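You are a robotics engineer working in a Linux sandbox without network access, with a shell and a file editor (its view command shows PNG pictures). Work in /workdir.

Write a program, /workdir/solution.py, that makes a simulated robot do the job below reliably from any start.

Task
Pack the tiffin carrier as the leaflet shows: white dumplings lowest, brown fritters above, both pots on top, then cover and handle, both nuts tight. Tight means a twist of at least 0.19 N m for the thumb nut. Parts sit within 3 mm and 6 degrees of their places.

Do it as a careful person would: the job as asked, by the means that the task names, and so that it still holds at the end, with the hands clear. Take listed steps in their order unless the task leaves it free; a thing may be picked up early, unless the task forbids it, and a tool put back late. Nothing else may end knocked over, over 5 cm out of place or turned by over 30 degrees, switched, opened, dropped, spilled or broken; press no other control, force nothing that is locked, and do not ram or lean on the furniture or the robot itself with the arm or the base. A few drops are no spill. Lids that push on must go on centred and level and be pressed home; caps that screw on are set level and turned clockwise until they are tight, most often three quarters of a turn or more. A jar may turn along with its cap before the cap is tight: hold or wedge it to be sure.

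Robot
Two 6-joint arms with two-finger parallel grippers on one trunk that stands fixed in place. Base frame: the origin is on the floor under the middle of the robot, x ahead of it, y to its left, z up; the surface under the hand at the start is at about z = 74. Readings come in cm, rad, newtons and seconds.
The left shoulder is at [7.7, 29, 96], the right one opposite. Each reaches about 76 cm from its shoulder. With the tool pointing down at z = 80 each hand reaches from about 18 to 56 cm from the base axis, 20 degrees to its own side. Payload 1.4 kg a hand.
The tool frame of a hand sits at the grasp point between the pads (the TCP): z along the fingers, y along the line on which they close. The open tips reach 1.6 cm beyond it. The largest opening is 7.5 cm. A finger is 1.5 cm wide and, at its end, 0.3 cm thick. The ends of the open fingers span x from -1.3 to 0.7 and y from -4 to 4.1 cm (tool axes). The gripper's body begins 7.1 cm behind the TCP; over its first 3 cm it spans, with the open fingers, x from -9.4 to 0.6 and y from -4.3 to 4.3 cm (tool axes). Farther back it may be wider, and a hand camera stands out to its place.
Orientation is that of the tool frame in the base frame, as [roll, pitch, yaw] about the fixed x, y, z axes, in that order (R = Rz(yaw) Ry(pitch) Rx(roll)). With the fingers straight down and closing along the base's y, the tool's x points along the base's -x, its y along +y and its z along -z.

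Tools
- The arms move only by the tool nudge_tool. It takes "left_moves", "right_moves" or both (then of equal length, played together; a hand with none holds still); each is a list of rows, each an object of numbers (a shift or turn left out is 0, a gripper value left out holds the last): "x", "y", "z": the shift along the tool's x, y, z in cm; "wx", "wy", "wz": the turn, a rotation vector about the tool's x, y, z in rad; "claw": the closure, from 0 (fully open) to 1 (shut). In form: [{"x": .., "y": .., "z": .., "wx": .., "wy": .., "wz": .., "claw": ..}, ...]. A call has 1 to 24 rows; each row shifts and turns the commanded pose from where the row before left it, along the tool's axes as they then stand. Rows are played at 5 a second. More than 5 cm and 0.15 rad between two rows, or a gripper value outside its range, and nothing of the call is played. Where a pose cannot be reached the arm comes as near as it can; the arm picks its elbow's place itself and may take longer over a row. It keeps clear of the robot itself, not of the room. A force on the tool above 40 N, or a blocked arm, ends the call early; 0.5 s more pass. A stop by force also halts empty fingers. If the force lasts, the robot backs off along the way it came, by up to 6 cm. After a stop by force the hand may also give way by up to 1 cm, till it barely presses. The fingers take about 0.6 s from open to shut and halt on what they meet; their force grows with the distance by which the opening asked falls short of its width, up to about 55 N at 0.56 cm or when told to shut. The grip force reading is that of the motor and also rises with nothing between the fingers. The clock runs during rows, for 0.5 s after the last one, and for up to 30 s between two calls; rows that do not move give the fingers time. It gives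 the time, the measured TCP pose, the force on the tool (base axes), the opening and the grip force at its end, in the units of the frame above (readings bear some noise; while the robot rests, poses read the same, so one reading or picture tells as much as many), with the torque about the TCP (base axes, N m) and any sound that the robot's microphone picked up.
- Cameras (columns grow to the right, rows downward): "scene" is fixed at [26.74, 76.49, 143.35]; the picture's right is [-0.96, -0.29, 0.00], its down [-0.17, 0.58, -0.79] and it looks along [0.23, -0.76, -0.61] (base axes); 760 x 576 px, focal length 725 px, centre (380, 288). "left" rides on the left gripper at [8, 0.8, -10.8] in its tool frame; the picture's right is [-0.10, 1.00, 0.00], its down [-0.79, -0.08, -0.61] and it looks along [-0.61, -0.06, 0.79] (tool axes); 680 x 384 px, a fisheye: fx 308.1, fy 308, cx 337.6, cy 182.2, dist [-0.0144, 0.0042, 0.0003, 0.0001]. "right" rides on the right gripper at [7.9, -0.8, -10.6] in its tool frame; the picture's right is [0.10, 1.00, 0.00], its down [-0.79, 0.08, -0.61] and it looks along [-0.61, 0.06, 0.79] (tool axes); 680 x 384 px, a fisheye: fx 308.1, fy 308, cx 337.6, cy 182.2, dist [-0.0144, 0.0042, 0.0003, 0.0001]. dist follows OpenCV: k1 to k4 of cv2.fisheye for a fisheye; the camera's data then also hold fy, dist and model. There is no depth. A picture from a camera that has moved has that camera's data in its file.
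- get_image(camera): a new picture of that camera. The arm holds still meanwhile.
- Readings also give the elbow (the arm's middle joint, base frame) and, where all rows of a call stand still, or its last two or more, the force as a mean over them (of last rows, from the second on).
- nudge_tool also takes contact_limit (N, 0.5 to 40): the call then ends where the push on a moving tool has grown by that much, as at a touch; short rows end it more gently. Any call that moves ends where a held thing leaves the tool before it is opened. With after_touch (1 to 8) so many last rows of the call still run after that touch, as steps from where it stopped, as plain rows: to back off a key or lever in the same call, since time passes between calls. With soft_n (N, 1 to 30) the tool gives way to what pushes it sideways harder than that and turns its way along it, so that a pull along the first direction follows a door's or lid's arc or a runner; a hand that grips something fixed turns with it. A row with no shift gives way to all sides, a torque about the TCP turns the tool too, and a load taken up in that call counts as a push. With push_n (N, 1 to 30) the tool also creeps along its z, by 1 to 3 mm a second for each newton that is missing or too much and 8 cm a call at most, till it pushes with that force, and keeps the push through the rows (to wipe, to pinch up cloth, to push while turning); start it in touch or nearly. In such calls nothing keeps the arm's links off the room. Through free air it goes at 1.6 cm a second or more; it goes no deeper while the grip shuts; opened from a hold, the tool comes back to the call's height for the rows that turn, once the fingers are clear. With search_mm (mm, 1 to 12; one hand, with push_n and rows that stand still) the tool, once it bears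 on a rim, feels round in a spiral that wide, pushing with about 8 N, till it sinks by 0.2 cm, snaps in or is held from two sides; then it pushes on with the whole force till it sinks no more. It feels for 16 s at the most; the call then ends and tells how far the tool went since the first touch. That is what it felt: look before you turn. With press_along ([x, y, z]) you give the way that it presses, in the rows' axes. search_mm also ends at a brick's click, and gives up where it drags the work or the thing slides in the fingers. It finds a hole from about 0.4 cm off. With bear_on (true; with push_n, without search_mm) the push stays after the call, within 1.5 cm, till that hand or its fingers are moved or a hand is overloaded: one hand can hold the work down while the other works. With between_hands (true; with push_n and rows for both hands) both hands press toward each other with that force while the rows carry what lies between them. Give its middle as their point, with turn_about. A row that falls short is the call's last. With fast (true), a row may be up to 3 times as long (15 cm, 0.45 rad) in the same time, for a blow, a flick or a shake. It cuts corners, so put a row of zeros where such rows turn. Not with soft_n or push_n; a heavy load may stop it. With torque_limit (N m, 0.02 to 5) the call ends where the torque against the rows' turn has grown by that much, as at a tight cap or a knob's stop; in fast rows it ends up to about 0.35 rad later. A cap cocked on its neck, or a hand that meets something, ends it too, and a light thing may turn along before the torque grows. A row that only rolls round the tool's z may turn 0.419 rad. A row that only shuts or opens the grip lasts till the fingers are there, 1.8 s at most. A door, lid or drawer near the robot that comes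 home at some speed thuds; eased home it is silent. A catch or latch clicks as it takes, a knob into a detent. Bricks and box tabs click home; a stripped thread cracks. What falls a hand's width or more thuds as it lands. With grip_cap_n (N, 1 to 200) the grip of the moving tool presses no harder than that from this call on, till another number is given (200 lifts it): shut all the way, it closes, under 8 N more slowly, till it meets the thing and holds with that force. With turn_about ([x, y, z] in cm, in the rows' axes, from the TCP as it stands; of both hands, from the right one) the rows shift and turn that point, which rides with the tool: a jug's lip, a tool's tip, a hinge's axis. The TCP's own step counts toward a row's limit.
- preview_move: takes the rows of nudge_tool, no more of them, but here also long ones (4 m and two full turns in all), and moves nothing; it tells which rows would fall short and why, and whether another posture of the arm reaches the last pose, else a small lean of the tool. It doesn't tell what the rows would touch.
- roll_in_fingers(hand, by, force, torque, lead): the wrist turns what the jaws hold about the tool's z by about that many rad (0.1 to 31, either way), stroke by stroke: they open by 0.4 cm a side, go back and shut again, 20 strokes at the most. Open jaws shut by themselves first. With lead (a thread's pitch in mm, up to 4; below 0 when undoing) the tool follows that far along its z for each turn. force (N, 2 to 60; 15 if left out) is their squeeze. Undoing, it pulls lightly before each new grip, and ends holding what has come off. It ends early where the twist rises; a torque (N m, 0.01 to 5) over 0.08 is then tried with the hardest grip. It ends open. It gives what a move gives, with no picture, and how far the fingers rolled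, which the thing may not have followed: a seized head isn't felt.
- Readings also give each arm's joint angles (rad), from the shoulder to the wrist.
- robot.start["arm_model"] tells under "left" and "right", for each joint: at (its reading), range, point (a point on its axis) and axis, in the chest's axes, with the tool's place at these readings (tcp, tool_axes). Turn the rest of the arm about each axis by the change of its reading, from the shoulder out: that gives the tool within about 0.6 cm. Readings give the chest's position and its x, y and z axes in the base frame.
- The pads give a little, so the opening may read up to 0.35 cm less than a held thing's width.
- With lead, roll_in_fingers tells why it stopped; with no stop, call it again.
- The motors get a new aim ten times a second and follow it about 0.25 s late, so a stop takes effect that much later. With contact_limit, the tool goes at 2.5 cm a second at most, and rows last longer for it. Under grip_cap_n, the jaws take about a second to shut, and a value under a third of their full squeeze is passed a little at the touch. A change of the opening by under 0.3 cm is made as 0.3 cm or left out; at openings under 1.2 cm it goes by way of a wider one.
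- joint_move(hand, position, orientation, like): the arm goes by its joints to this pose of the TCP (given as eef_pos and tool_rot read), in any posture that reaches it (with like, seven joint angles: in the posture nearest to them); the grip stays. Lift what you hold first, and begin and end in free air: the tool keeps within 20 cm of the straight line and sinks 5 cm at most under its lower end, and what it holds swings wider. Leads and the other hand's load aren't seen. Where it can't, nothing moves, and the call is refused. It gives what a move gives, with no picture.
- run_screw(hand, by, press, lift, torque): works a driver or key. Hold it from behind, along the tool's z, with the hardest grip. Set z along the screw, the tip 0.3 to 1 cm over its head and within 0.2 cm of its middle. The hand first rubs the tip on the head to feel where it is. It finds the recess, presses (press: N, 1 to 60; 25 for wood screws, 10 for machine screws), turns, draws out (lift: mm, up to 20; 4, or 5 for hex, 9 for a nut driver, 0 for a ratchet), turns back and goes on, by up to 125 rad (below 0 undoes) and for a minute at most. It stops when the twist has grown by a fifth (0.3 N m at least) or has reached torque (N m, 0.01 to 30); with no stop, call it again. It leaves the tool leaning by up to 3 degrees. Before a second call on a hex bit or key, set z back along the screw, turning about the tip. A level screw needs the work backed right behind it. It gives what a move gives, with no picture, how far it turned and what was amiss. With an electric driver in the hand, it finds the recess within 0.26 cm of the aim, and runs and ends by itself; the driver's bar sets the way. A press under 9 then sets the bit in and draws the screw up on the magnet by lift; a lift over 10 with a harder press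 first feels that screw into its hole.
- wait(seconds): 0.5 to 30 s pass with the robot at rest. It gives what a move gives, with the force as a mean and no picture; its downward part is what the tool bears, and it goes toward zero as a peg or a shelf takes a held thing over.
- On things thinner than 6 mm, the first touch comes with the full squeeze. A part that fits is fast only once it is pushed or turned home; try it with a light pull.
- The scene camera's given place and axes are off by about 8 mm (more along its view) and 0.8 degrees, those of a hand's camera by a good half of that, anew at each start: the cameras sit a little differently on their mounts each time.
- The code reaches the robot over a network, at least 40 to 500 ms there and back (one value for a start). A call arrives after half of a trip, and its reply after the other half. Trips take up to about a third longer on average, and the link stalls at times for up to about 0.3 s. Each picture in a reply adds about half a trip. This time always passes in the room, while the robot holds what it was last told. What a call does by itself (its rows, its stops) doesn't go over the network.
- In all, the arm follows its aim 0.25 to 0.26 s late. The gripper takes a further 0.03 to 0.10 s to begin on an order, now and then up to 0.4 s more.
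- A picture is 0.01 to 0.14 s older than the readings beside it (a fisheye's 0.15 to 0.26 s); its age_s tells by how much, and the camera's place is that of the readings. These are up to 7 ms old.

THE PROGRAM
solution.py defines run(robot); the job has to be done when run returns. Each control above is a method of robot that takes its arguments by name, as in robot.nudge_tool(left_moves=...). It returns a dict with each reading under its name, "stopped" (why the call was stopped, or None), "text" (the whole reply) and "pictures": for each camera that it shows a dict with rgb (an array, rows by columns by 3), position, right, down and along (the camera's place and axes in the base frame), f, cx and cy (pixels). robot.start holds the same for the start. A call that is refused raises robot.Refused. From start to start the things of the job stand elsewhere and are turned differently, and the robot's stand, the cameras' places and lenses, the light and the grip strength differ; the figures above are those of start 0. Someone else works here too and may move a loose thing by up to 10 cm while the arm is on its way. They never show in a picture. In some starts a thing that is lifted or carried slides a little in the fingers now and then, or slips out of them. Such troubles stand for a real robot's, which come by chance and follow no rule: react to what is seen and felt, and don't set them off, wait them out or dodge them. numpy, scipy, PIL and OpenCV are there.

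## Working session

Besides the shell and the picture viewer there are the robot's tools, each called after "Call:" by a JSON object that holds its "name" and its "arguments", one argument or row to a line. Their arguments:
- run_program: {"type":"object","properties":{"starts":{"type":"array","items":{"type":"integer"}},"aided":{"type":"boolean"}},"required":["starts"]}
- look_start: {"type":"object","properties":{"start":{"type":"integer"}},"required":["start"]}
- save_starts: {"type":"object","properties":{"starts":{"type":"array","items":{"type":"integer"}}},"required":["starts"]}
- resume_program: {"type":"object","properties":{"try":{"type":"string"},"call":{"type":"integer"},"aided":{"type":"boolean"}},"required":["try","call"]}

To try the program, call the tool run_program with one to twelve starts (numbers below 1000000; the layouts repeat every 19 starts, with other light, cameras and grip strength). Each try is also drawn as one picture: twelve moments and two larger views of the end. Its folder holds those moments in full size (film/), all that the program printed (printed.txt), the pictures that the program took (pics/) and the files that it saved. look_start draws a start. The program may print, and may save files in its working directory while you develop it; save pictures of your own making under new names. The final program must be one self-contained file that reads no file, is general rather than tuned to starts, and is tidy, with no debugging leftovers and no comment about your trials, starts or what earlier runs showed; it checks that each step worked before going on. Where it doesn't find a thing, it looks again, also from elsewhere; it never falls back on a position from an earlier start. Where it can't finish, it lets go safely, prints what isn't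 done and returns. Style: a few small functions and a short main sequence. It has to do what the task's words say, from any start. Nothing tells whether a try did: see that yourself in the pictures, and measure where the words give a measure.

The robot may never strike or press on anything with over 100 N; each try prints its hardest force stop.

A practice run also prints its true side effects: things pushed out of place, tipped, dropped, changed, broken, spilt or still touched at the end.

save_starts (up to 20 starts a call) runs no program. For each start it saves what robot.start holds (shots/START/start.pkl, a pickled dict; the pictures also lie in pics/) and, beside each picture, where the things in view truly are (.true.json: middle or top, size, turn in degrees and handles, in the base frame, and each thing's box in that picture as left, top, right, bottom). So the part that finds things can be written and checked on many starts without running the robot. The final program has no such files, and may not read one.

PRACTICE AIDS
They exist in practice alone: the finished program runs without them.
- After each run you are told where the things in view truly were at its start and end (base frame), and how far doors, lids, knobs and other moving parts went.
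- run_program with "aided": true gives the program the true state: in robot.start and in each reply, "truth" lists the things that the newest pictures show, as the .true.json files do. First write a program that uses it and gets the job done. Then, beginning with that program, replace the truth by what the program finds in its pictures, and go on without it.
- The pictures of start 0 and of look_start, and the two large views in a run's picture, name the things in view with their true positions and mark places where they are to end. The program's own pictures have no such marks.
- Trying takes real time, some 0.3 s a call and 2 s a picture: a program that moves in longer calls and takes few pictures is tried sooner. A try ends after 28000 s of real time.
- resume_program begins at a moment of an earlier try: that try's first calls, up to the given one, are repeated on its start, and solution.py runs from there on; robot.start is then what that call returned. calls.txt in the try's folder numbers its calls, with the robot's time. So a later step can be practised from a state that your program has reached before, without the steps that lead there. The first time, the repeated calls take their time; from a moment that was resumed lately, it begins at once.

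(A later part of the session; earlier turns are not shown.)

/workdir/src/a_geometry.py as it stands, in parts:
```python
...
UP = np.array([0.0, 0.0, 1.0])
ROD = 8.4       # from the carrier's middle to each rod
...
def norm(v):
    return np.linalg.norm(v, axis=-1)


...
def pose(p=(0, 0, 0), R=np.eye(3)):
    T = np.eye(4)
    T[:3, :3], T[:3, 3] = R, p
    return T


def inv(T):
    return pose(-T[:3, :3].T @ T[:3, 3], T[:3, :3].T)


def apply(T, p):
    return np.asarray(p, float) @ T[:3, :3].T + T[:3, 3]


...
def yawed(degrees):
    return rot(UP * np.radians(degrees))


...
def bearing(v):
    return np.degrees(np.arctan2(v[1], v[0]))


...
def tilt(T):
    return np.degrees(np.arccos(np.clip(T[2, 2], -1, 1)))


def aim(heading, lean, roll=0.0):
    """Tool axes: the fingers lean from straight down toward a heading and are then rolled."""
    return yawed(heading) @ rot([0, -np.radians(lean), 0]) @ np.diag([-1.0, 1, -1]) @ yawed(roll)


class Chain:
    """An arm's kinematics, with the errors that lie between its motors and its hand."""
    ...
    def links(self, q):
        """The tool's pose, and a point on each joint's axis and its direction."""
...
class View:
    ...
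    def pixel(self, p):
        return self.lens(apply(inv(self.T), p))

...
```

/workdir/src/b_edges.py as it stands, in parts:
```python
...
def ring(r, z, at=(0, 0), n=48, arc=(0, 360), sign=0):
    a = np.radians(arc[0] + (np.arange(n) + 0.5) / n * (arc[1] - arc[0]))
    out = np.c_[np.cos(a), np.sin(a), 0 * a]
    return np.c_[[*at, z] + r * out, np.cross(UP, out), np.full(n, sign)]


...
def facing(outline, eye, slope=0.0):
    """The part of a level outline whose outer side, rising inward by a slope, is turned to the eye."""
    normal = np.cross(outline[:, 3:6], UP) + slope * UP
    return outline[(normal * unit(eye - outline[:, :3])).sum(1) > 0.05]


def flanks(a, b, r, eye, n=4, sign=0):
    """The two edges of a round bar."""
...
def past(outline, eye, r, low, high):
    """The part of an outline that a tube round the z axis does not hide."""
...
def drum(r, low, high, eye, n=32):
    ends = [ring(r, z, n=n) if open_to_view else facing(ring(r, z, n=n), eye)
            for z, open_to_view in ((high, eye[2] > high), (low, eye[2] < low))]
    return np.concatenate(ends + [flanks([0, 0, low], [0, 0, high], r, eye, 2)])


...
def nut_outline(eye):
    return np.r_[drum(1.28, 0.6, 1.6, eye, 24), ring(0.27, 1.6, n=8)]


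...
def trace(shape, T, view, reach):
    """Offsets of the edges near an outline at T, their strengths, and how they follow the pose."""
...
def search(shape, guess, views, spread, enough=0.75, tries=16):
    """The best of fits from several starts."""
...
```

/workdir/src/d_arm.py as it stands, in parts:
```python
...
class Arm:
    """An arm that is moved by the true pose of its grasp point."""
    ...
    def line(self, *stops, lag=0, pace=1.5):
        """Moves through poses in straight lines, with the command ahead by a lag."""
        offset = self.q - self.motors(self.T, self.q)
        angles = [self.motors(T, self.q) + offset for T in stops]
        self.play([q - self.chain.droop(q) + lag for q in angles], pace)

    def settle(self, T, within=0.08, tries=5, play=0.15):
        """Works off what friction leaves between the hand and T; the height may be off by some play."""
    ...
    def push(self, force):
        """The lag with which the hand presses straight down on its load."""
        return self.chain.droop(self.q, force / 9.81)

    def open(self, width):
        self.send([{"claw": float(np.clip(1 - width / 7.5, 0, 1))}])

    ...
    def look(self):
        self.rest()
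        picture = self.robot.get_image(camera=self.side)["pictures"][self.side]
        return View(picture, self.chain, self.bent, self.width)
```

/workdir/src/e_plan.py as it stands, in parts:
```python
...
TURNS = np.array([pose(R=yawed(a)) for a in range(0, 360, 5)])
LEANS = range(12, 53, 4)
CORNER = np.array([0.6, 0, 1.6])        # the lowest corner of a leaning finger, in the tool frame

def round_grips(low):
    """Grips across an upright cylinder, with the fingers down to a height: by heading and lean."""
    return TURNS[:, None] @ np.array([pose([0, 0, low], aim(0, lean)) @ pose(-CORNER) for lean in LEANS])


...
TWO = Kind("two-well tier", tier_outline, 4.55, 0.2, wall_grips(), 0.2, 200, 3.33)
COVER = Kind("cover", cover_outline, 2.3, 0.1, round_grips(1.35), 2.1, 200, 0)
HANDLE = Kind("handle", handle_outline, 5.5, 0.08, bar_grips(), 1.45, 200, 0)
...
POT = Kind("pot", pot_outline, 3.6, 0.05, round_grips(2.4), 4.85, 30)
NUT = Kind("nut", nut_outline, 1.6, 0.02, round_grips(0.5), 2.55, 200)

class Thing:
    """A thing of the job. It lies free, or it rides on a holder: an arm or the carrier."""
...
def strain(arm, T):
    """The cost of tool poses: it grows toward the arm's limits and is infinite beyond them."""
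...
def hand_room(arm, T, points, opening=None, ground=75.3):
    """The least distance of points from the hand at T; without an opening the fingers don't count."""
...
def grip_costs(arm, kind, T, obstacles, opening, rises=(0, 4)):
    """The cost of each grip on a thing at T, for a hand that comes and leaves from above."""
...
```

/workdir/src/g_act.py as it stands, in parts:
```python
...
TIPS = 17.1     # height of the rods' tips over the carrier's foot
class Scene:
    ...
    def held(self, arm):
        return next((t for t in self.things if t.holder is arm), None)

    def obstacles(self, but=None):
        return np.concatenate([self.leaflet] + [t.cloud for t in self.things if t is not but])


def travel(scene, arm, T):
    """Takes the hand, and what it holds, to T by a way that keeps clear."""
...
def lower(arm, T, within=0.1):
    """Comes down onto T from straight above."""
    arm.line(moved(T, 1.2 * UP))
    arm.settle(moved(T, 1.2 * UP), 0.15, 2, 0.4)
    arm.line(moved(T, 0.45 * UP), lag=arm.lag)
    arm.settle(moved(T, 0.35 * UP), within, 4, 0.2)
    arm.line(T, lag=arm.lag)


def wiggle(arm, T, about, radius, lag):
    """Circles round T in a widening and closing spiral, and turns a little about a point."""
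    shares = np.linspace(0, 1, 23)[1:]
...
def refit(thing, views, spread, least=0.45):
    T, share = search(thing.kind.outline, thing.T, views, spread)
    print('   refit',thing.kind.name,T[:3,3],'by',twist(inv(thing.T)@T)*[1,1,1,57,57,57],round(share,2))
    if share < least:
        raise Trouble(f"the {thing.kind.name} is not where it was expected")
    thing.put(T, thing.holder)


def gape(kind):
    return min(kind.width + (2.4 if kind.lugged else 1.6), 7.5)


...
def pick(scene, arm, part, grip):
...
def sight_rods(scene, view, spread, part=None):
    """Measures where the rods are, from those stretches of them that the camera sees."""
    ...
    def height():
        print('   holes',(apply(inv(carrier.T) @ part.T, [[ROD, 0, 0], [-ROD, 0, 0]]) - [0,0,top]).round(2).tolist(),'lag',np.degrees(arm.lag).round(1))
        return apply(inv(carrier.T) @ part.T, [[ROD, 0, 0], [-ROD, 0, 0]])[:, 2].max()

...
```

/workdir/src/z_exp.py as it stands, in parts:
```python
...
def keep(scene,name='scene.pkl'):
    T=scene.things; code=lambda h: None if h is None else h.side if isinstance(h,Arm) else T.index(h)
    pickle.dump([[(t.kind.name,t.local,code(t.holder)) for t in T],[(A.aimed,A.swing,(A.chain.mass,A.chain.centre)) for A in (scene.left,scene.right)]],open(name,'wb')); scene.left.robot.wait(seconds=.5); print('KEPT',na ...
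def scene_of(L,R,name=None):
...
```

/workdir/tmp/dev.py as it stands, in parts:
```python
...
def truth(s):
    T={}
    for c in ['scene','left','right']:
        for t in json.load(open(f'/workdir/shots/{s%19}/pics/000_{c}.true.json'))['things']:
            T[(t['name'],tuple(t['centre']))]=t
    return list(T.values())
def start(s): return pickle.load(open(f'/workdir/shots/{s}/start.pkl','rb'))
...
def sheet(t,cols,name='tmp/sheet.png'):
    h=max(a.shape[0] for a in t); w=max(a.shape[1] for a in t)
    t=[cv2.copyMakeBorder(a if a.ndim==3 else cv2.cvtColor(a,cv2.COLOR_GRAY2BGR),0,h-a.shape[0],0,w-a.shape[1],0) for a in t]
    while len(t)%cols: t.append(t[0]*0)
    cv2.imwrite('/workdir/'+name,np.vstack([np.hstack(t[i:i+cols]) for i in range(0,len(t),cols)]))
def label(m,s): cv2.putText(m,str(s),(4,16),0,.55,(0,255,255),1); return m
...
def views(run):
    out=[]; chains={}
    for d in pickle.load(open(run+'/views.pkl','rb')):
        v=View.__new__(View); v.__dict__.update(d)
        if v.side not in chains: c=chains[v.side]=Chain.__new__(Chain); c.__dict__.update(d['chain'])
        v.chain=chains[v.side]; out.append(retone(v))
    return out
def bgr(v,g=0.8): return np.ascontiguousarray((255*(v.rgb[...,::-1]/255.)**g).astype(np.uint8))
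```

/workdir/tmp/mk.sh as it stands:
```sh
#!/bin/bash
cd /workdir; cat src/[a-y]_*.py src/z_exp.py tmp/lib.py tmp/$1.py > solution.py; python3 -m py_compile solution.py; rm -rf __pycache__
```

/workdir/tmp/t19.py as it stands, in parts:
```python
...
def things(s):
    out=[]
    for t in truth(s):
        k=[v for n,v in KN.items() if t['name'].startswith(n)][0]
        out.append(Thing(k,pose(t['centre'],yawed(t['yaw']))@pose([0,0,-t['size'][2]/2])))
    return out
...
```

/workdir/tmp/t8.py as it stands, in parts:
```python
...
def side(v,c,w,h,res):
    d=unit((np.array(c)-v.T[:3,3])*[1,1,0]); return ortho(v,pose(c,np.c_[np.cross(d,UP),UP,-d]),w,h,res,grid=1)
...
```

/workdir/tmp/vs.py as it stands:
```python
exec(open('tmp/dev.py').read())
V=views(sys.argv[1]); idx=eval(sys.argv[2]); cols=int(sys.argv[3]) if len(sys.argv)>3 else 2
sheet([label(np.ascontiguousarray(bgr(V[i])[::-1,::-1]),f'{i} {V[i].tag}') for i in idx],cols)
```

View /workdir/tmp/sheet.png

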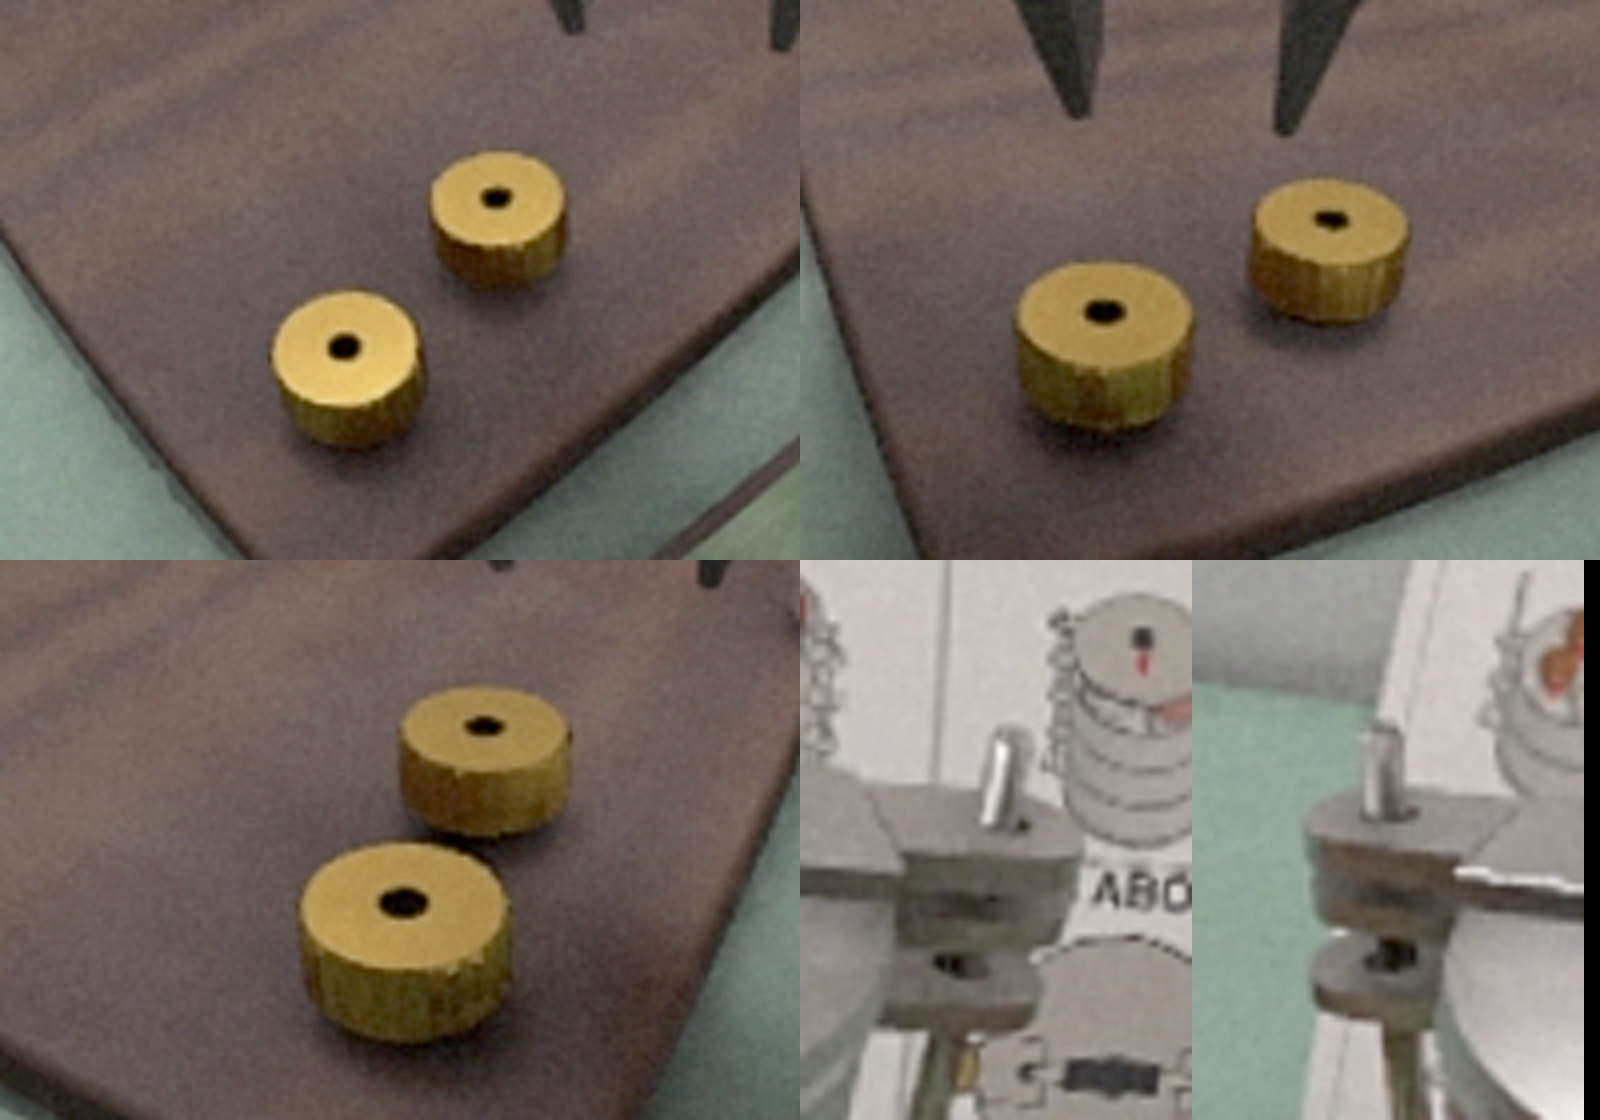

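```bash
cd /workdir; cat > tmp/t26.py <<'EOF'
exec(open('tmp/dev.py').read())
V=views('runs/027_start0')
for v in V[6:9]:
  for p in ([47.9,10.3,75.2],[43.6,10.7,75.2]):
    T,sh=search(nut_outline,pose(p),[v],[.3,.3,.01,.1,.1,.1]); eye=apply(inv(T),v.T[:3,3]); o=[]
    for name,sh_ in (('top',lambda e:ring(1.28,1.6,n=32)),('low',lambda e:facing(ring(1.28,.6,n=32),e)),('flank',lambda e:flanks([0,0,.6],[0,0,1.6],1.28,e,3)),('hole',lambda e:ring(.27,1.6,n=12))):
        off,st,J=trace(sh_,T,v,4); o.append((name,round(float(np.median(off))*norm(eye)/308,3),round(float(np.std(off)),1),int(np.median(st))))
    print(T[:3,3],round(sh,2),round(norm(eye),1),o)
EOF
python3 tmp/t26.py
```

```text
[48.03 10.33 75.2 ] 0.85 25.1 [('top', np.float64(0.002), 0.2, 21), ('low', np.float64(-0.099), 0.6, 4), ('flank', np.float64(0.016), 0.8, 21), ('hole', np.float64(0.004), 0.1, 29)]
[43.5  10.65 75.2 ] 0.23 24.0 [('top', np.float64(0.0), 1.4, 1), ('low', np.float64(0.053), 2.1, 13), ('flank', np.float64(-0.054), 1.3, 0), ('hole', np.float64(-0.018), 1.3, 1)]
[48.02 10.36 75.2 ] 0.74 21.7 [('top', np.float64(0.008), 0.2, 15), ('low', np.float64(-0.104), 0.3, 7), ('flank', np.float64(-0.037), 0.6, 8), ('hole', np.float64(0.004), 0.2, 23)]
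[43.98 10.23 75.2 ] 0.34 20.3 [('top', np.float64(-0.006), 1.5, 1), ('low', np.float64(0.005), 0.8, 13), ('flank', np.float64(-0.034), 1.8, 13), ('hole', np.float64(0.081), 1.8, 13)]
[47.95 10.32 75.2 ] 0.77 19.9 [('top', np.float64(0.013), 0.3, 13), ('low', np.float64(-0.108), 0.3, 7), ('flank', np.float64(-0.039), 0.8, 8), ('hole', np.float64(-0.002), 0.2, 23)]
[43.58 10.26 75.2 ] 0.17 17.0 [('top', np.float64(0.02), 1.6, 1), ('low', np.float64(-0.052), 1.2, 1), ('flank', np.float64(-0.006), 1.4, 0), ('hole', np.float64(0.015), 1.9, 2)]
```

```bash
cd /workdir; sed -i 's/return np.r_\[drum(1.28, 0.6, 1.6, eye, 24), ring(0.27, 1.6, n=8)\]/return np.r_[drum(1.29, 0.46, 1.6, eye, 32), ring(0.27, 1.6, n=8)]/' src/b_edges.py
cat >> tmp/lib.py <<'EOF'

def gaze(arm,target,heading,elevation,dist):
    """hand pose whose camera looks at a target"""
    R_=aim(heading,53-elevation); cam=arm.chain.camera
    return pose(target,R_)@pose(-apply(cam,[0,0,dist]))
EOF
cat > tmp/x12.py <<'EOF'

SHOW=['nut']; NEAR=25
def main(robot,L,R):
    sc=scene_of(L,R,'027_start0/s5.pkl'); C=sc.carrier
    nut=Thing(NUT,pose([48.0,10.33,75.2])); sc.things.append(nut)
    cost=grip_costs(R,NUT,nut.T,sc.obstacles(nut),gape(NUT)); print(cost.min(0))
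    pick(sc,R,nut,NUT.grips[cost[:,7].argmin(),7])
    rod=min([apply(C.T,[x,0,TIPS]) for x in(ROD,-ROD)],key=lambda p:p[1]); print('rod',rod,'local',nut.local)
    def hand(h,z):
        T=pose(rod+z*UP)@inv(nut.local); return pose(rod,yawed(h-bearing(T[:3,2])))@pose(-rod)@T
    print([(h,round(float(strain(R,hand(h,0))),2),round(hand_room(R,hand(h,-1.3),sc.obstacles(nut),3.4),1)) for h in range(-40,130,10)])
    travel(sc,R,hand(10,2)); travel(sc,L,gaze(L,rod,-35,15,27))
    for h in (10,40,70):
        R.line(hand(h-15,1),hand(h,1)); R.settle(hand(h,0.8)); v=R.look(); refit(nut,[v],[.1,.1,.1,2,2,.1],0); sight_rods(sc,v,.2); L.look()
        print(h,nut.T[:3,3]-rod,tilt(nut.T))
    keep(sc,'s6.pkl')
EOF
tmp/mk.sh x12
```

```text
(no output)
```

Call:
{"name": "resume_program", "arguments": {
  "try": "027_start0",
  "call": 215,
  "aided": true
}}

```text
start 0: the program ran to its end; ended at 346 s after 17 calls; force stops 0; side effects: carrier nut is still touched; picture: runs/028_start0/film.png
truly, at the start (base frame, cm): tiffin carrier middle [65.3, -10.2, 82.5], turned -83.0 degrees; four-well tier middle [70.2, 28.3, 77.4], turned -128.0 degrees; rice dumpling middle [50.7, 2.0, 76.4], turned 171.0 degrees; rice dumpling middle [48.7, -6.4, 76.4], turned -90.0 degrees; rice dumpling middle [51.7, -13.1, 76.4], turned 3.0 degrees; rice dumpling middle [48.7, -19.2, 76.4], turned -90.0 degrees; four-well tier middle [46.2, 24.5, 77.5], turned -86.0 degrees; unniyappam fritter middle [39.7, 1.5, 76.4], turned 55.0 degrees; unniyappam fritter middle [42.3, -6.4, 76.4], turned -90.0 degrees; unniyappam fritter middle [42.3, -12.8, 76.4], turned -90.0 degrees; unniyappam fritter middle [39.7, -18.2, 76.4], turned 85.0 degrees; two-well tier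 middle [67.1, -50.5, 77.5], turned -131.0 degrees; chutney pot middle [68.8, 9.4, 77.0], turned -74.0 degrees; chutney pot middle [58.3, 5.4, 76.5], turned -28.0 degrees; carrier cover middle [42.8, -45.3, 76.4], turned 105.0 degrees; carrying handle middle [60.1, -30.3, 78.0], turned 0.0 degrees
truly, at the end (base frame, cm): tiffin carrier middle [65.2, -9.9, 82.5], turned -86.0 degrees; four-well tier middle [65.1, -9.9, 81.7], turned 94.0 degrees; rice dumpling middle [50.7, 2.0, 76.4], turned 171.0 degrees; rice dumpling middle [48.7, -6.4, 76.4], turned -90.0 degrees; rice dumpling middle [51.7, -13.1, 76.4], turned 3.0 degrees; rice dumpling middle [48.7, -19.2, 76.4], turned -90.0 degrees; four-well tier middle [65.1, -9.9, 77.1], turned -85.0 degrees; unniyappam fritter middle [39.7, 1.5, 76.4], turned 55.0 degrees; unniyappam fritter middle [42.3, -6.4, 76.4], turned -90.0 degrees; unniyappam fritter middle [42.3, -12.8, 76.4], turned -90.0 degrees; unniyappam fritter middle [39.7, -18.2, 76.4], turned 85.0 degrees; two-well tier middle [65.2, -9.9, 86.3], turned -85.0 degrees; chutney pot middle [68.8, 9.4, 77.0], turned -74.0 degrees; chutney pot middle [58.3, 5.4, 76.5], turned -28.0 degrees; carrier cover middle [65.2, -10.0, 89.8], turned 94.0 degrees; carrying handle middle [65.1, -10.0, 92.2], turned 95.0 degrees
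```

```bash
cd /workdir; cut -c1-450 runs/028_start0/out.txt | head -48; python3 tmp/vs.py runs/028_start0 "range(2,8)" 2
```

```text
[ inf  inf  inf 0.96 0.48 0.3  0.28 0.3  0.37 0.49 0.94]
snap 0 call 6 pick right [46.38  9.6  82.99] w 4.19 []
   refit nut [47.98 10.34 75.17] by [-0.02  0.01 -0.03 -0.08  0.35  0.  ] 0.98
   width 2.5
snap 1 call 14 check_hold right [47.55 10.13 80.72] w 2.5 []
   hold nut [47.86 10.32 78.19] 1.1 by [-0.2  -0.04 -0.42 -0.01  0.77 -0.  ] 0.98
rod [ 66.08 -18.23  91.05] local [[-0.69 -0.32 -0.65  1.34]
 [-0.42  0.91 -0.01  0.05]
 [ 0.59  0.27 -0.76  2.18]
 [ 0.    0.    0.    1.  ]]
[(-40, inf, np.float64(0.7)), (-30, inf, np.float64(0.7)), (-20, inf, np.float64(0.9)), (-10, 0.81, np.float64(0.9)), (0, 0.57, np.float64(0.9)), (10, 0.5, np.float64(0.9)), (20, 0.55, np.float64(0.9)), (30, 0.74, np.float64(0.9)), (40, inf, np.float64(0.8)), (50, inf, np.float64(0.7)), (60, inf, np.float64(0.7)), (70, inf, np.float64(0.7)), (80, inf, np.float64(0.7)), (90, inf, np.float64(0.7)), (100, inf, np.float64(0.7)), (110, inf, np.float64
Traceback (most recent call last):
  File "solution.py", line 1130, in run
    try: main(*setup(robot,START))
         ~~~~^^^^^^^^^^^^^^^^^^^^^
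  File "solution.py", line 1173, in main
    travel(sc,R,hand(10,2)); travel(sc,L,gaze(L,rod,-35,15,27))
                             ~~~~~~^^^^^^^^^^^^^^^^^^^^^^^^^^^^
  File "solution.py", line 858, in travel
    ends, goal, way = [(end, room(end)) for end in (arm.T, T)], arm.motors(T), (-99, [])
                                                                ~~~~~~~~~~^^^
  File "solution.py", line 568, in motors
    raise Trouble(f"the {self.side} arm does not reach {T[:3, 3].round(1)}")
<run_path>.Trouble: the left arm does not reach [ 55.8 -10.   94. ]Traceback (most recent call last):
  File "/workdir/tmp/vs.py", line 3, in <module>
    sheet([label(np.ascontiguousarray(bgr(V[i])[::-1,::-1]),f'{i} {V[i].tag}') for i in idx],cols)
                                          ~^^^
IndexError: list index out of range
```

View /workdir/tmp/sheet.png

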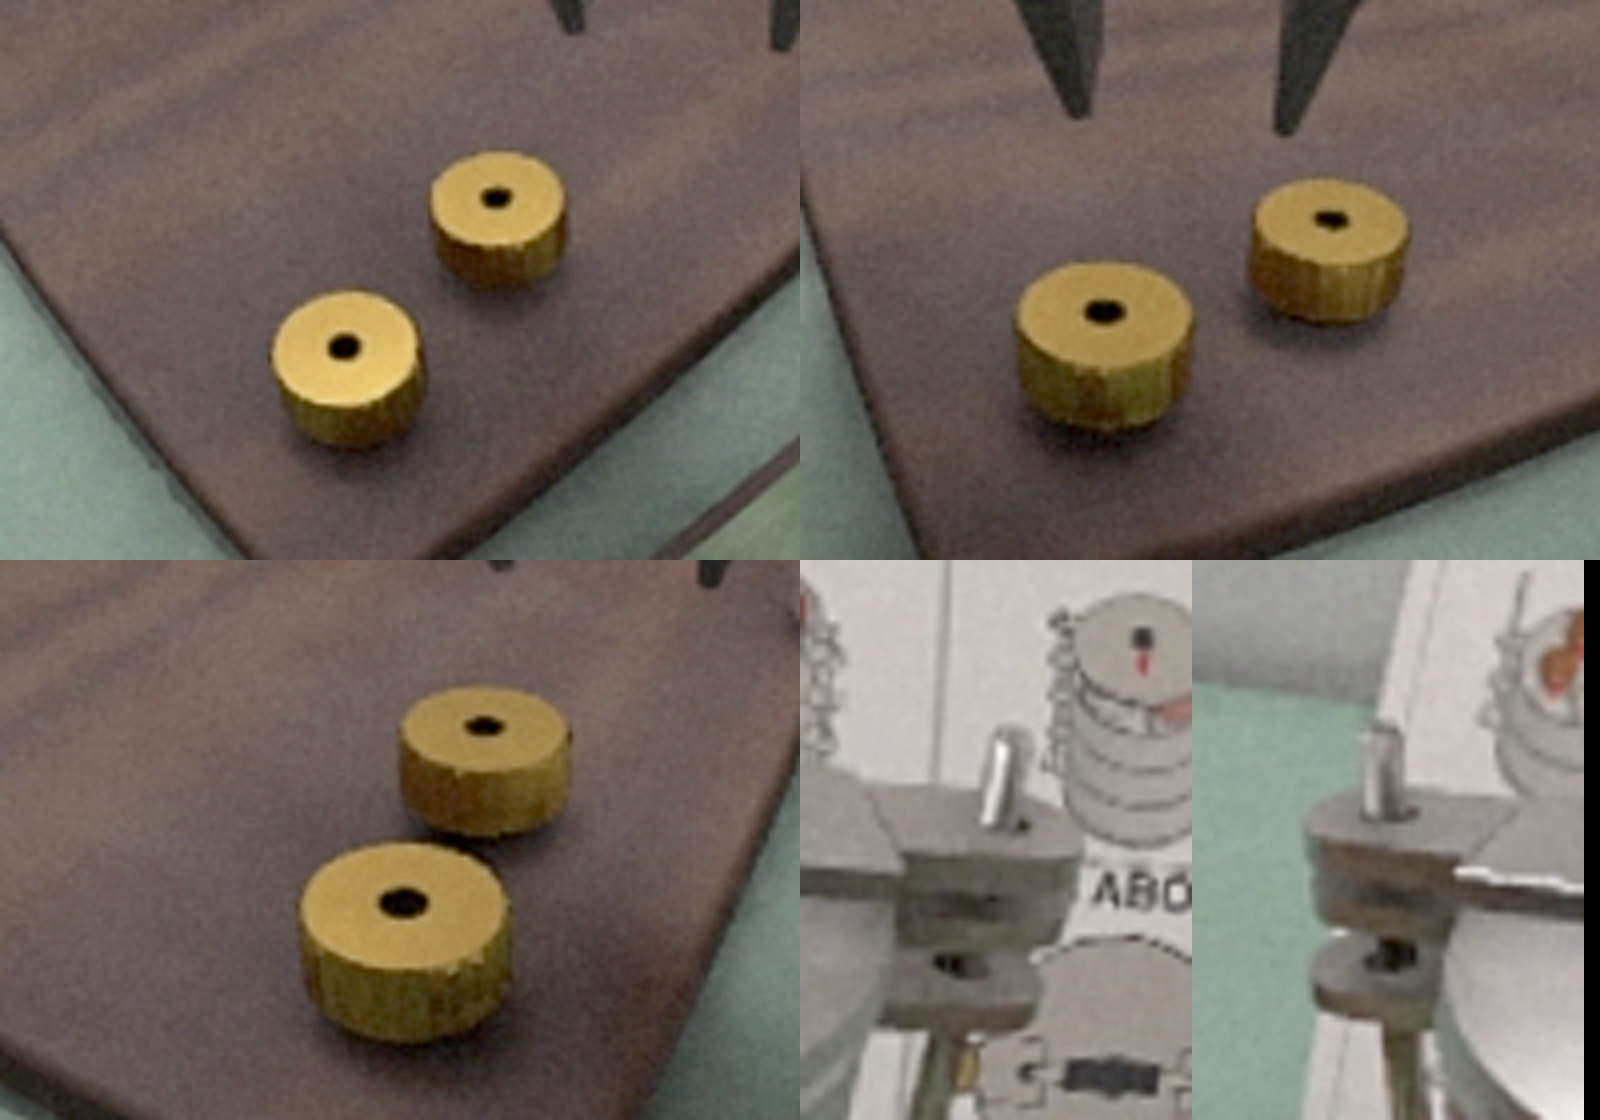

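```bash
cd /workdir; cat > tmp/t27.py <<'EOF'
exec(open('tmp/dev.py').read())
class Rb: start=start(0)
A={s:Arm(Rb,s) for s in('left','right')}
for s in range(19):
    t=[t for t in truth(s) if t['name'].startswith('tiff')][0]; C=pose([*t['centre'][:2],74],yawed(t['yaw']))
    obst=np.r_[apply(C@pose([0,0,15.4]),HANDLE.cloud),apply(C@pose([0,0,14.7]),COVER.cloud),apply(C@pose([0,0,10]),TWO.cloud)]
    line=f'{s} {t["centre"][:2]} '
    for x,side in((ROD,'right'),(-ROD,'right'),(-ROD,'left')):
        rod=apply(C,[x,0,15.7]); line+=' | '+side[0]
        for lean in (0,25,40,52,64,76):
            ok=[h for h in range(-130,130,5) for T in [pose(rod+[0,0,.5],aim(h,lean))@pose(-CORNER)] if np.isfinite(strain(A[side],T)) and hand_room(A[side],T,obst,3.3)>.3]
            line+=f' {len(ok)*5-5 if ok else 0:3d}'
    print(line)
EOF
python3 tmp/t27.py
```

```text
0 [65.3, -10.2]  | r   0   0  40  85  95  95 | r   0   0   0  50  60  75 | l   0   0   0  40  85 105
1 [63.5, -18.2]  | r   0   0  60  75  80  80 | r   0   0  80  90  90  90 | l   0   0   0   0  70  95
2 [51.5, 3.7]  | r   0 105 140 135 135 105 | r   0   0  25  45  45  50 | l   0 155 155 140 130 105
3 [51.1, -13.9]  | r  85 180 170 130 120 100 | r   0 115 145 100  80  60 | l   0   0  90 115 125 110
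4 [51.9, -15.1]  | r  35 165 165 115 115  90 | r   0 135 145 105  85  70 | l   0   0  90 110 125 110
5 [57.0, -10.7]  | r   0 105 135 120 120 100 | r   0   0  85  70  70  60 | l   0   0  55  95 115 115
6 [65.0, -6.9]  | r   0   0  30  90 100 100 | r   0   0   0  40  55  65 | l   0   0   0  60  95 110
7 [52.0, -12.8]  | r  50 170 165 130 120 100 | r   0  90 130  95  80  60 | l   0   0  90 115 125 110
8 [66.6, -10.8]  | r   0   0  20  90  95 100 | r   0   0   0  35  60  70 | l   0   0   0   0  65  95
9 [58.5, -13.5]  | r   0 115 140 125 125 105 | r   0   0  70  60  60  55 | l   0   0   0  65  95 115
10 [61.5, -9.4]  | r   0   0 105 115 120 105 | r   0   0   0  40  55  60 | l   0   0   0  65  95 110
11 [65.3, -15.4]  | r   0   0  65  90 100  95 | r   0   0   0  55  65  70 | l   0   0   0   0  55  85
12 [65.0, -13.0]  | r   0   0  60  95  95 100 | r   0   0   0  50  65  75 | l   0   0   0   0  70  95
13 [54.5, -7.7]  | r   0 135 150 125 125 105 | r   0   0  95  65  65  55 | l   0   0 100 120 130 110
14 [53.2, -12.1]  | r  30 165 160 130 125 105 | r   0  35 120  80  70  55 | l   0   0  80 110 120 110
15 [53.3, -11.2]  | r  50 170 165 145 140 100 | r   0   0 105  70  55  45 | l   0   0  70 105 115 110
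16 [57.4, -8.2]  | r   0  65 125 110 115 100 | r   0   0  75  70  70  65 | l   0   0  80 110 120 110
17 [58.3, -1.8]  | r   0   0 100 115 115 110 | r   0   0   0  40  55  60 | l   0   0 100 120 130 110
18 [54.4, -7.6]  | r   0 155 155 145 135 105 | r   0   0  80  60  55  50 | l   0   0  90 110 120 110
```

```bash
cd /workdir; python3 - <<'EOF'
s=open('src/e_plan.py').read()
s=s.replace('''def round_grips(low):
    """Grips across an upright cylinder, with the fingers down to a height: by heading and lean."""
    return TURNS[:, None] @ np.array([pose([0, 0, low], aim(0, lean)) @ pose(-CORNER) for lean in LEANS])
''','''def round_grip(low, lean):
    """A grip across an upright cylinder, with the fingers down to a height."""
    return pose([max(lean - 30, 0) / 100, 0, low], aim(0, lean)) @ pose(-CORNER)


def round_grips(low):
    return TURNS[:, None] @ np.array([round_grip(low, lean) for lean in LEANS])
''').replace("round_grips(0.5), 2.55","round_grips(0.35), 2.55")
open('src/e_plan.py','w').write(s)
s=open('src/g_act.py').read()
s=s.replace('''    arm.line(T, lag=arm.lag)


def wiggle''','''    arm.line(T, lag=arm.lag)
    arm.settle(T, 0.2, 2, 0.1)


def wiggle''')
open('src/g_act.py','w').write(s)
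EOF
cat > tmp/x12.py <<'EOF'

SHOW=['nut']; NEAR=25
def main(robot,L,R):
    sc=scene_of(L,R,'027_start0/s5.pkl'); C=sc.carrier
    nut=Thing(NUT,pose([48.0,10.33,75.2])); sc.things.append(nut)
    cost=grip_costs(R,NUT,nut.T,sc.obstacles(nut),gape(NUT)); print(cost.min(0))
    pick(sc,R,nut,NUT.grips[cost[:,10].argmin(),10])
    rod=min([apply(C.T,[x,0,TIPS]) for x in(ROD,-ROD)],key=lambda p:p[1]); print('rod',rod,'local',nut.local)
    def hand(h,z):
        T=pose(rod+z*UP)@inv(nut.local); return pose(rod,yawed(h-bearing(T[:3,2])))@pose(-rod)@T
    travel(sc,R,hand(-15,2)); travel(sc,L,gaze(L,rod,-45,12,36))
    for h in (-10,15,40):
        R.line(hand(h-12,1),hand(h,1)); R.settle(hand(h,0.8)); v=R.look(); refit(nut,[v],[.1,.1,.1,2,2,.1],0); sight_rods(sc,v,.2); L.look()
        print(h,nut.T[:3,3]-rod,tilt(nut.T))
    keep(sc,'s6.pkl')
EOF
tmp/mk.sh x12
```

```text
(no output)
```

Call:
{"name": "resume_program", "arguments": {
  "try": "027_start0",
  "call": 215,
  "aided": true
}}

```text
start 0: the program ran to its end; ended at 380 s after 50 calls; force stops 0; side effects: carrier nut is still touched; picture: runs/029_start0/film.png
truly, at the start (base frame, cm): tiffin carrier middle [65.3, -10.2, 82.5], turned -83.0 degrees; four-well tier middle [70.2, 28.3, 77.4], turned -128.0 degrees; rice dumpling middle [50.7, 2.0, 76.4], turned 171.0 degrees; rice dumpling middle [48.7, -6.4, 76.4], turned -90.0 degrees; rice dumpling middle [51.7, -13.1, 76.4], turned 3.0 degrees; rice dumpling middle [48.7, -19.2, 76.4], turned -90.0 degrees; four-well tier middle [46.2, 24.5, 77.5], turned -86.0 degrees; unniyappam fritter middle [39.7, 1.5, 76.4], turned 55.0 degrees; unniyappam fritter middle [42.3, -6.4, 76.4], turned -90.0 degrees; unniyappam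 fritter middle [42.3, -12.8, 76.4], turned -90.0 degrees; unniyappam fritter middle [39.7, -18.2, 76.4], turned 85.0 degrees; two-well tier middle [67.1, -50.5, 77.5], turned -131.0 degrees; chutney pot middle [68.8, 9.4, 77.0], turned -74.0 degrees; chutney pot middle [58.3, 5.4, 76.5], turned -28.0 degrees; carrier cover middle [42.8, -45.3, 76.4], turned 105.0 degrees; carrying handle middle [60.1, -30.3, 78.0], turned 0.0 degrees
truly, at the end (base frame, cm): tiffin carrier middle [65.2, -9.9, 82.5], turned -86.0 degrees; four-well tier middle [65.1, -9.9, 81.7], turned 94.0 degrees; rice dumpling middle [50.7, 2.0, 76.4], turned 171.0 degrees; rice dumpling middle [48.7, -6.4, 76.4], turned -90.0 degrees; rice dumpling middle [51.7, -13.1, 76.4], turned 3.0 degrees; rice dumpling middle [48.7, -19.2, 76.4], turned -90.0 degrees; four-well tier middle [65.1, -9.9, 77.1], turned -85.0 degrees; unniyappam fritter middle [39.7, 1.5, 76.4], turned 55.0 degrees; unniyappam fritter middle [42.3, -6.4, 76.4], turned -90.0 degrees; unniyappam fritter middle [42.3, -12.8, 76.4], turned -90.0 degrees; unniyappam fritter middle [39.7, -18.2, 76.4], turned 85.0 degrees; two-well tier middle [65.2, -9.9, 86.3], turned -85.0 degrees; chutney pot middle [68.8, 9.4, 77.0], turned -74.0 degrees; chutney pot middle [58.3, 5.4, 76.5], turned -28.0 degrees; carrier cover middle [65.2, -10.0, 89.8], turned 94.0 degrees; carrying handle middle [65.1, -10.0, 92.2], turned 95.0 degrees
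```

```bash
cd /workdir; cut -c1-250 runs/029_start0/out.txt | head -48; python3 tmp/vs.py runs/029_start0 "[0,1,2,4,6,7]" 2
```

```text
[ inf  inf  inf 0.95 0.47 0.3  0.28 0.31 0.38 0.5  1.21]
snap 0 call 7 pick right [46.17  8.94 82.27] w 4.19 []
   refit nut [48.   10.42 75.12] by [ 0.    0.09 -0.08 -0.49  0.19 -0.  ] 0.93
   width 2.59
snap 1 call 15 check_hold right [47.37  9.87 80.06] w 2.59 []
   hold nut [47.92 10.24 78.2 ] 3.8 by [ 0.02  0.02 -0.04 -1.76  1.62 -0.  ] 1.0
rod [ 66.08 -18.23  91.05] local [[-0.48 -0.33 -0.81  1.02]
 [-0.57  0.82  0.01  0.  ]
 [ 0.66  0.47 -0.58  1.69]
 [ 0.    0.    0.    1.  ]]
snap 2 call 28 main right [ 65.32 -18.11  93.94] w 2.59 []
   refit nut [ 66.1  -18.23  92.14] by [0.01 0.   0.01 0.09 0.17 0.  ] 0.76
   rods by [-0.    0.03  0.   -0.    0.   -0.13] 0.55 36
snap 3 call 31 main left [51.65 -1.43 95.4 ] w 2.37 []
-10 [0.02 0.   1.09] 0.46928638933754585
snap 4 call 39 main right [ 65.3  -18.47  93.61] w 2.59 []
   refit nut [ 66.08 -18.25  91.8 ] by [ 0.02  0.01 -0.   -0.11 -0.12 -0.  ] 0.8
   rods by [-0.1   0.1   0.   -0.    0.   -0.36] 0.55 36
snap 5 call 42 main left [51.66 -1.46 95.41] w 2.37 []
15 [ 0.   -0.02  0.76] 0.3054333836214472
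snap 6 call 47 main right [ 65.56 -18.73  93.83] w 2.59 []
   refit nut [ 66.19 -18.2   92.02] by [ 0.01  0.01  0.    0.18 -0.02 -0.  ] 0.83
   rods by [-0.01 -0.08  0.    0.   -0.    0.28] 0.6 36
snap 7 call 49 main left [51.66 -1.46 95.41] w 2.37 []
40 [0.11 0.02 0.98] 0.17332039736452134
KEPT s6.pkl at call 50
```

View /workdir/tmp/sheet.png

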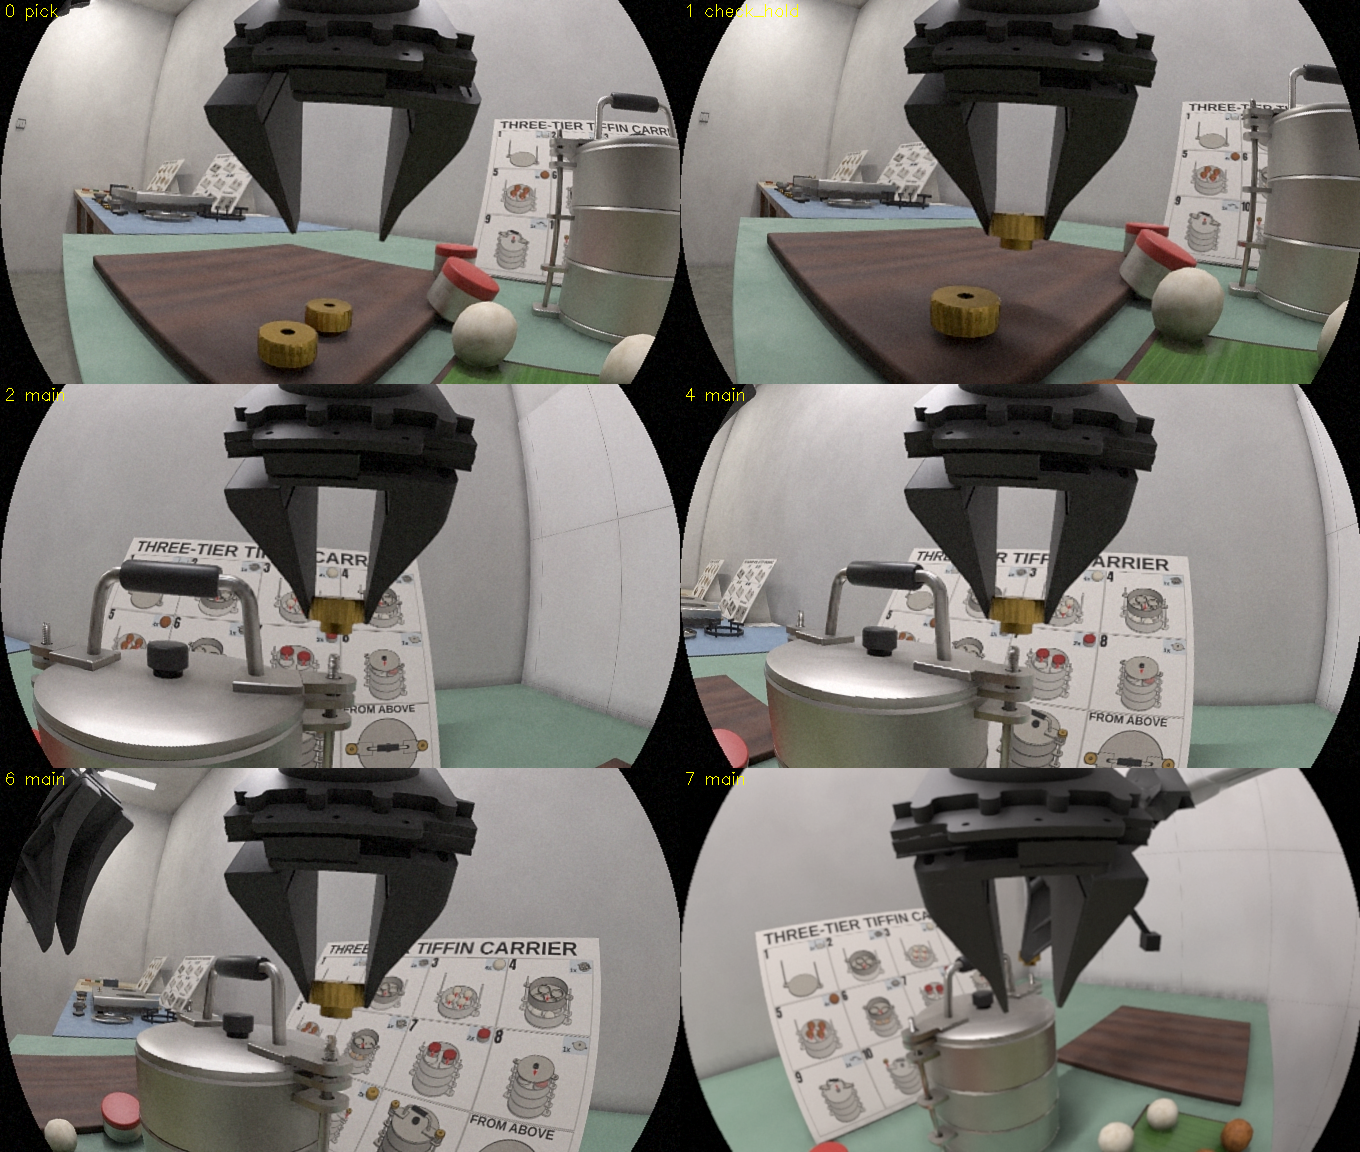

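```bash
cd /workdir; python3 - <<'EOF'
s=open('src/b_edges.py').read()
s=s.replace('''    return np.r_[drum(1.29, 0.46, 1.6, eye, 32), ring(0.27, 1.6, n=8)]
''','''    hub = np.r_[facing(ring(0.72, 0, n=16), eye), flanks([0, 0, 0], [0, 0, 0.46], 0.72, eye, 2)]
    return np.r_[drum(1.29, 0.46, 1.6, eye, 32), past(np.r_[hub, ring(0.27, 1.6, n=8)], eye, 1.29, 0.46, 1.6)]
''')
open('src/b_edges.py','w').write(s)
EOF
cat >> tmp/lib.py <<'EOF'
def wrench(A):
    """force along tool y, and torque about vertical, from wrist lags"""
    T,P,X=A.chain.links(A.q); tau=A.lag*Chain.STIFFNESS
    J=np.c_[np.cross(X,T[:3,3]-P)@T[:3,1]/100,X@UP][4:]
    return np.linalg.solve(J,tau[4:]).round(3)
EOF
cat > tmp/x13.py <<'EOF'

SHOW=['nut']; NEAR=25
def main(robot,L,R):
    sc=scene_of(L,R,'029_start0/s6.pkl'); C=sc.carrier; nut=sc.held(R)
    rod=min([apply(C.T,[x,0,TIPS]) for x in(ROD,-ROD)],key=lambda p:p[1]); print('rod',rod)
    def hand(h,z):
        T=pose(rod+z*UP)@inv(nut.local); return pose(rod,yawed(h-bearing(T[:3,2])))@pose(-rod)@T
    def st(tag): print(R.robot.n,tag,(nut.T[:3,3]-rod).round(2),'head',round(bearing(R.T[:3,2]),1),'lag',np.degrees(R.lag).round(1),wrench(R),R.width)
    R.settle(hand(40,.25),.06,6,.1); st('settled'); lag=R.lag; R.look()
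    for z in (0,-.3,-.6):
        R.line(hand(40,z),lag=lag+R.push(1),pace=.2); st(z)
    R.look()
    for h in (25,10,-5,-20):
        R.line(hand(h+7,-.6),hand(h,-.6),lag=R.push(1.5)); st(h); R.look()
    keep(sc,'s7.pkl')
    R.line(hand(-20,-.6),lag=R.push(-2)); st('pull'); R.look()
EOF
tmp/mk.sh x13
cat > tmp/vz.py <<'EOF'
exec(open('tmp/dev.py').read())
V=views(sys.argv[1]); idx=eval(sys.argv[2]); cols=int(sys.argv[3]); t=[]
for i in idx:
    v=V[i]; c=v.pixel(apply(v.hand,[.6,0,1.4])).round().astype(int); w=int(sys.argv[4]) if len(sys.argv)>4 else 50
    t.append(label(cv2.resize(bgr(v,.7)[max(0,c[1]-int(1.3*w)):c[1]+int(.8*w),c[0]-w:c[0]+w][::-1,::-1],(300,315),interpolation=cv2.INTER_CUBIC),i))
sheet(t,cols)
EOF
```

```text
(no output)
```

Call:
{"name": "resume_program", "arguments": {
  "try": "029_start0",
  "call": 265,
  "aided": true
}}

```text
start 0: the program ran to its end; ended at 409 s after 31 calls; force stops 0; side effects: carrier nut is still touched; picture: runs/030_start0/film.png
truly, at the start (base frame, cm): tiffin carrier middle [65.3, -10.2, 82.5], turned -83.0 degrees; four-well tier middle [70.2, 28.3, 77.4], turned -128.0 degrees; rice dumpling middle [50.7, 2.0, 76.4], turned 171.0 degrees; rice dumpling middle [48.7, -6.4, 76.4], turned -90.0 degrees; rice dumpling middle [51.7, -13.1, 76.4], turned 3.0 degrees; rice dumpling middle [48.7, -19.2, 76.4], turned -90.0 degrees; four-well tier middle [46.2, 24.5, 77.5], turned -86.0 degrees; unniyappam fritter middle [39.7, 1.5, 76.4], turned 55.0 degrees; unniyappam fritter middle [42.3, -6.4, 76.4], turned -90.0 degrees; unniyappam fritter middle [42.3, -12.8, 76.4], turned -90.0 degrees; unniyappam fritter middle [39.7, -18.2, 76.4], turned 85.0 degrees; two-well tier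 middle [67.1, -50.5, 77.5], turned -131.0 degrees; chutney pot middle [68.8, 9.4, 77.0], turned -74.0 degrees; chutney pot middle [58.3, 5.4, 76.5], turned -28.0 degrees; carrier cover middle [42.8, -45.3, 76.4], turned 105.0 degrees; carrying handle middle [60.1, -30.3, 78.0], turned 0.0 degrees
truly, at the end (base frame, cm): tiffin carrier middle [65.2, -9.9, 82.5], turned -86.0 degrees; four-well tier middle [65.1, -9.9, 81.7], turned 94.0 degrees; rice dumpling middle [50.7, 2.0, 76.4], turned 171.0 degrees; rice dumpling middle [48.7, -6.4, 76.4], turned -90.0 degrees; rice dumpling middle [51.7, -13.1, 76.4], turned 3.0 degrees; rice dumpling middle [48.7, -19.2, 76.4], turned -90.0 degrees; four-well tier middle [65.1, -9.9, 77.1], turned -85.0 degrees; unniyappam fritter middle [39.7, 1.5, 76.4], turned 55.0 degrees; unniyappam fritter middle [42.3, -6.4, 76.4], turned -90.0 degrees; unniyappam fritter middle [42.3, -12.8, 76.4], turned -90.0 degrees; unniyappam fritter middle [39.7, -18.2, 76.4], turned 85.0 degrees; two-well tier middle [65.1, -9.9, 86.3], turned -85.0 degrees; chutney pot middle [68.8, 9.4, 77.0], turned -74.0 degrees; chutney pot middle [58.3, 5.4, 76.5], turned -28.0 degrees; carrier cover middle [65.2, -10.0, 89.8], turned 94.0 degrees; carrying handle middle [65.1, -10.0, 92.2], turned 95.0 degrees
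```

```bash
cd /workdir; grep -v ^snap runs/030_start0/out.txt | cut -c1-250 | head -48; python3 tmp/vz.py runs/030_start0 "range(7)" 4
```

```text
rod [ 66.09 -18.11  91.05]
6 settled [ 0.1  -0.14  0.41] head 39.7 lag [ 0.1 -0.3 -0.6  0.4 -0.2  0.3] [ 0.49 -0.05] 2.59
9 0 [-0.36 -0.08 -0.09] head 40.2 lag [ 0.1  0.5 -0.7  0.6 -0.1  0.3] [ 0.39 -0.06] 2.59
10 -0.3 [-0.34 -0.05 -0.1 ] head 40.2 lag [ 0.1  0.5 -0.1 -0.1 -0.1  0.3] [ 0.43 -0.07] 2.59
11 -0.6 [-0.18 -0.03 -0.23] head 40.0 lag [ 0.1  0.6 -0.2  0.4 -0.1  0.3] [ 0.37 -0.05] 2.59
14 25 [ 0.   -0.07 -0.7 ] head 25.2 lag [0.  0.3 1.  0.7 0.5 0.5] [ 0.21 -0.14] 2.59
18 10 [ 0.01 -0.06 -0.67] head 10.2 lag [0.  0.5 0.7 1.3 0.4 0.6] [ 0.4  -0.15] 2.59
21 -5 [-0.04 -0.09 -0.75] head -4.7 lag [ 0.1  0.7 -0.1  2.2  0.3  0.6] [ 0.54 -0.16] 2.59
24 -20 [-0.02 -0.12 -0.75] head -19.7 lag [ 0.1  0.9 -0.4  2.5  0.1  0.8] [ 0.93 -0.19] 2.59
KEPT s7.pkl at call 28
29 pull [ 0.06 -0.12 -0.5 ] head -19.8 lag [ 0.1 -0.6 -1.1 -1.1  0.6  0.7] [ 0.29 -0.2 ] 2.59
```

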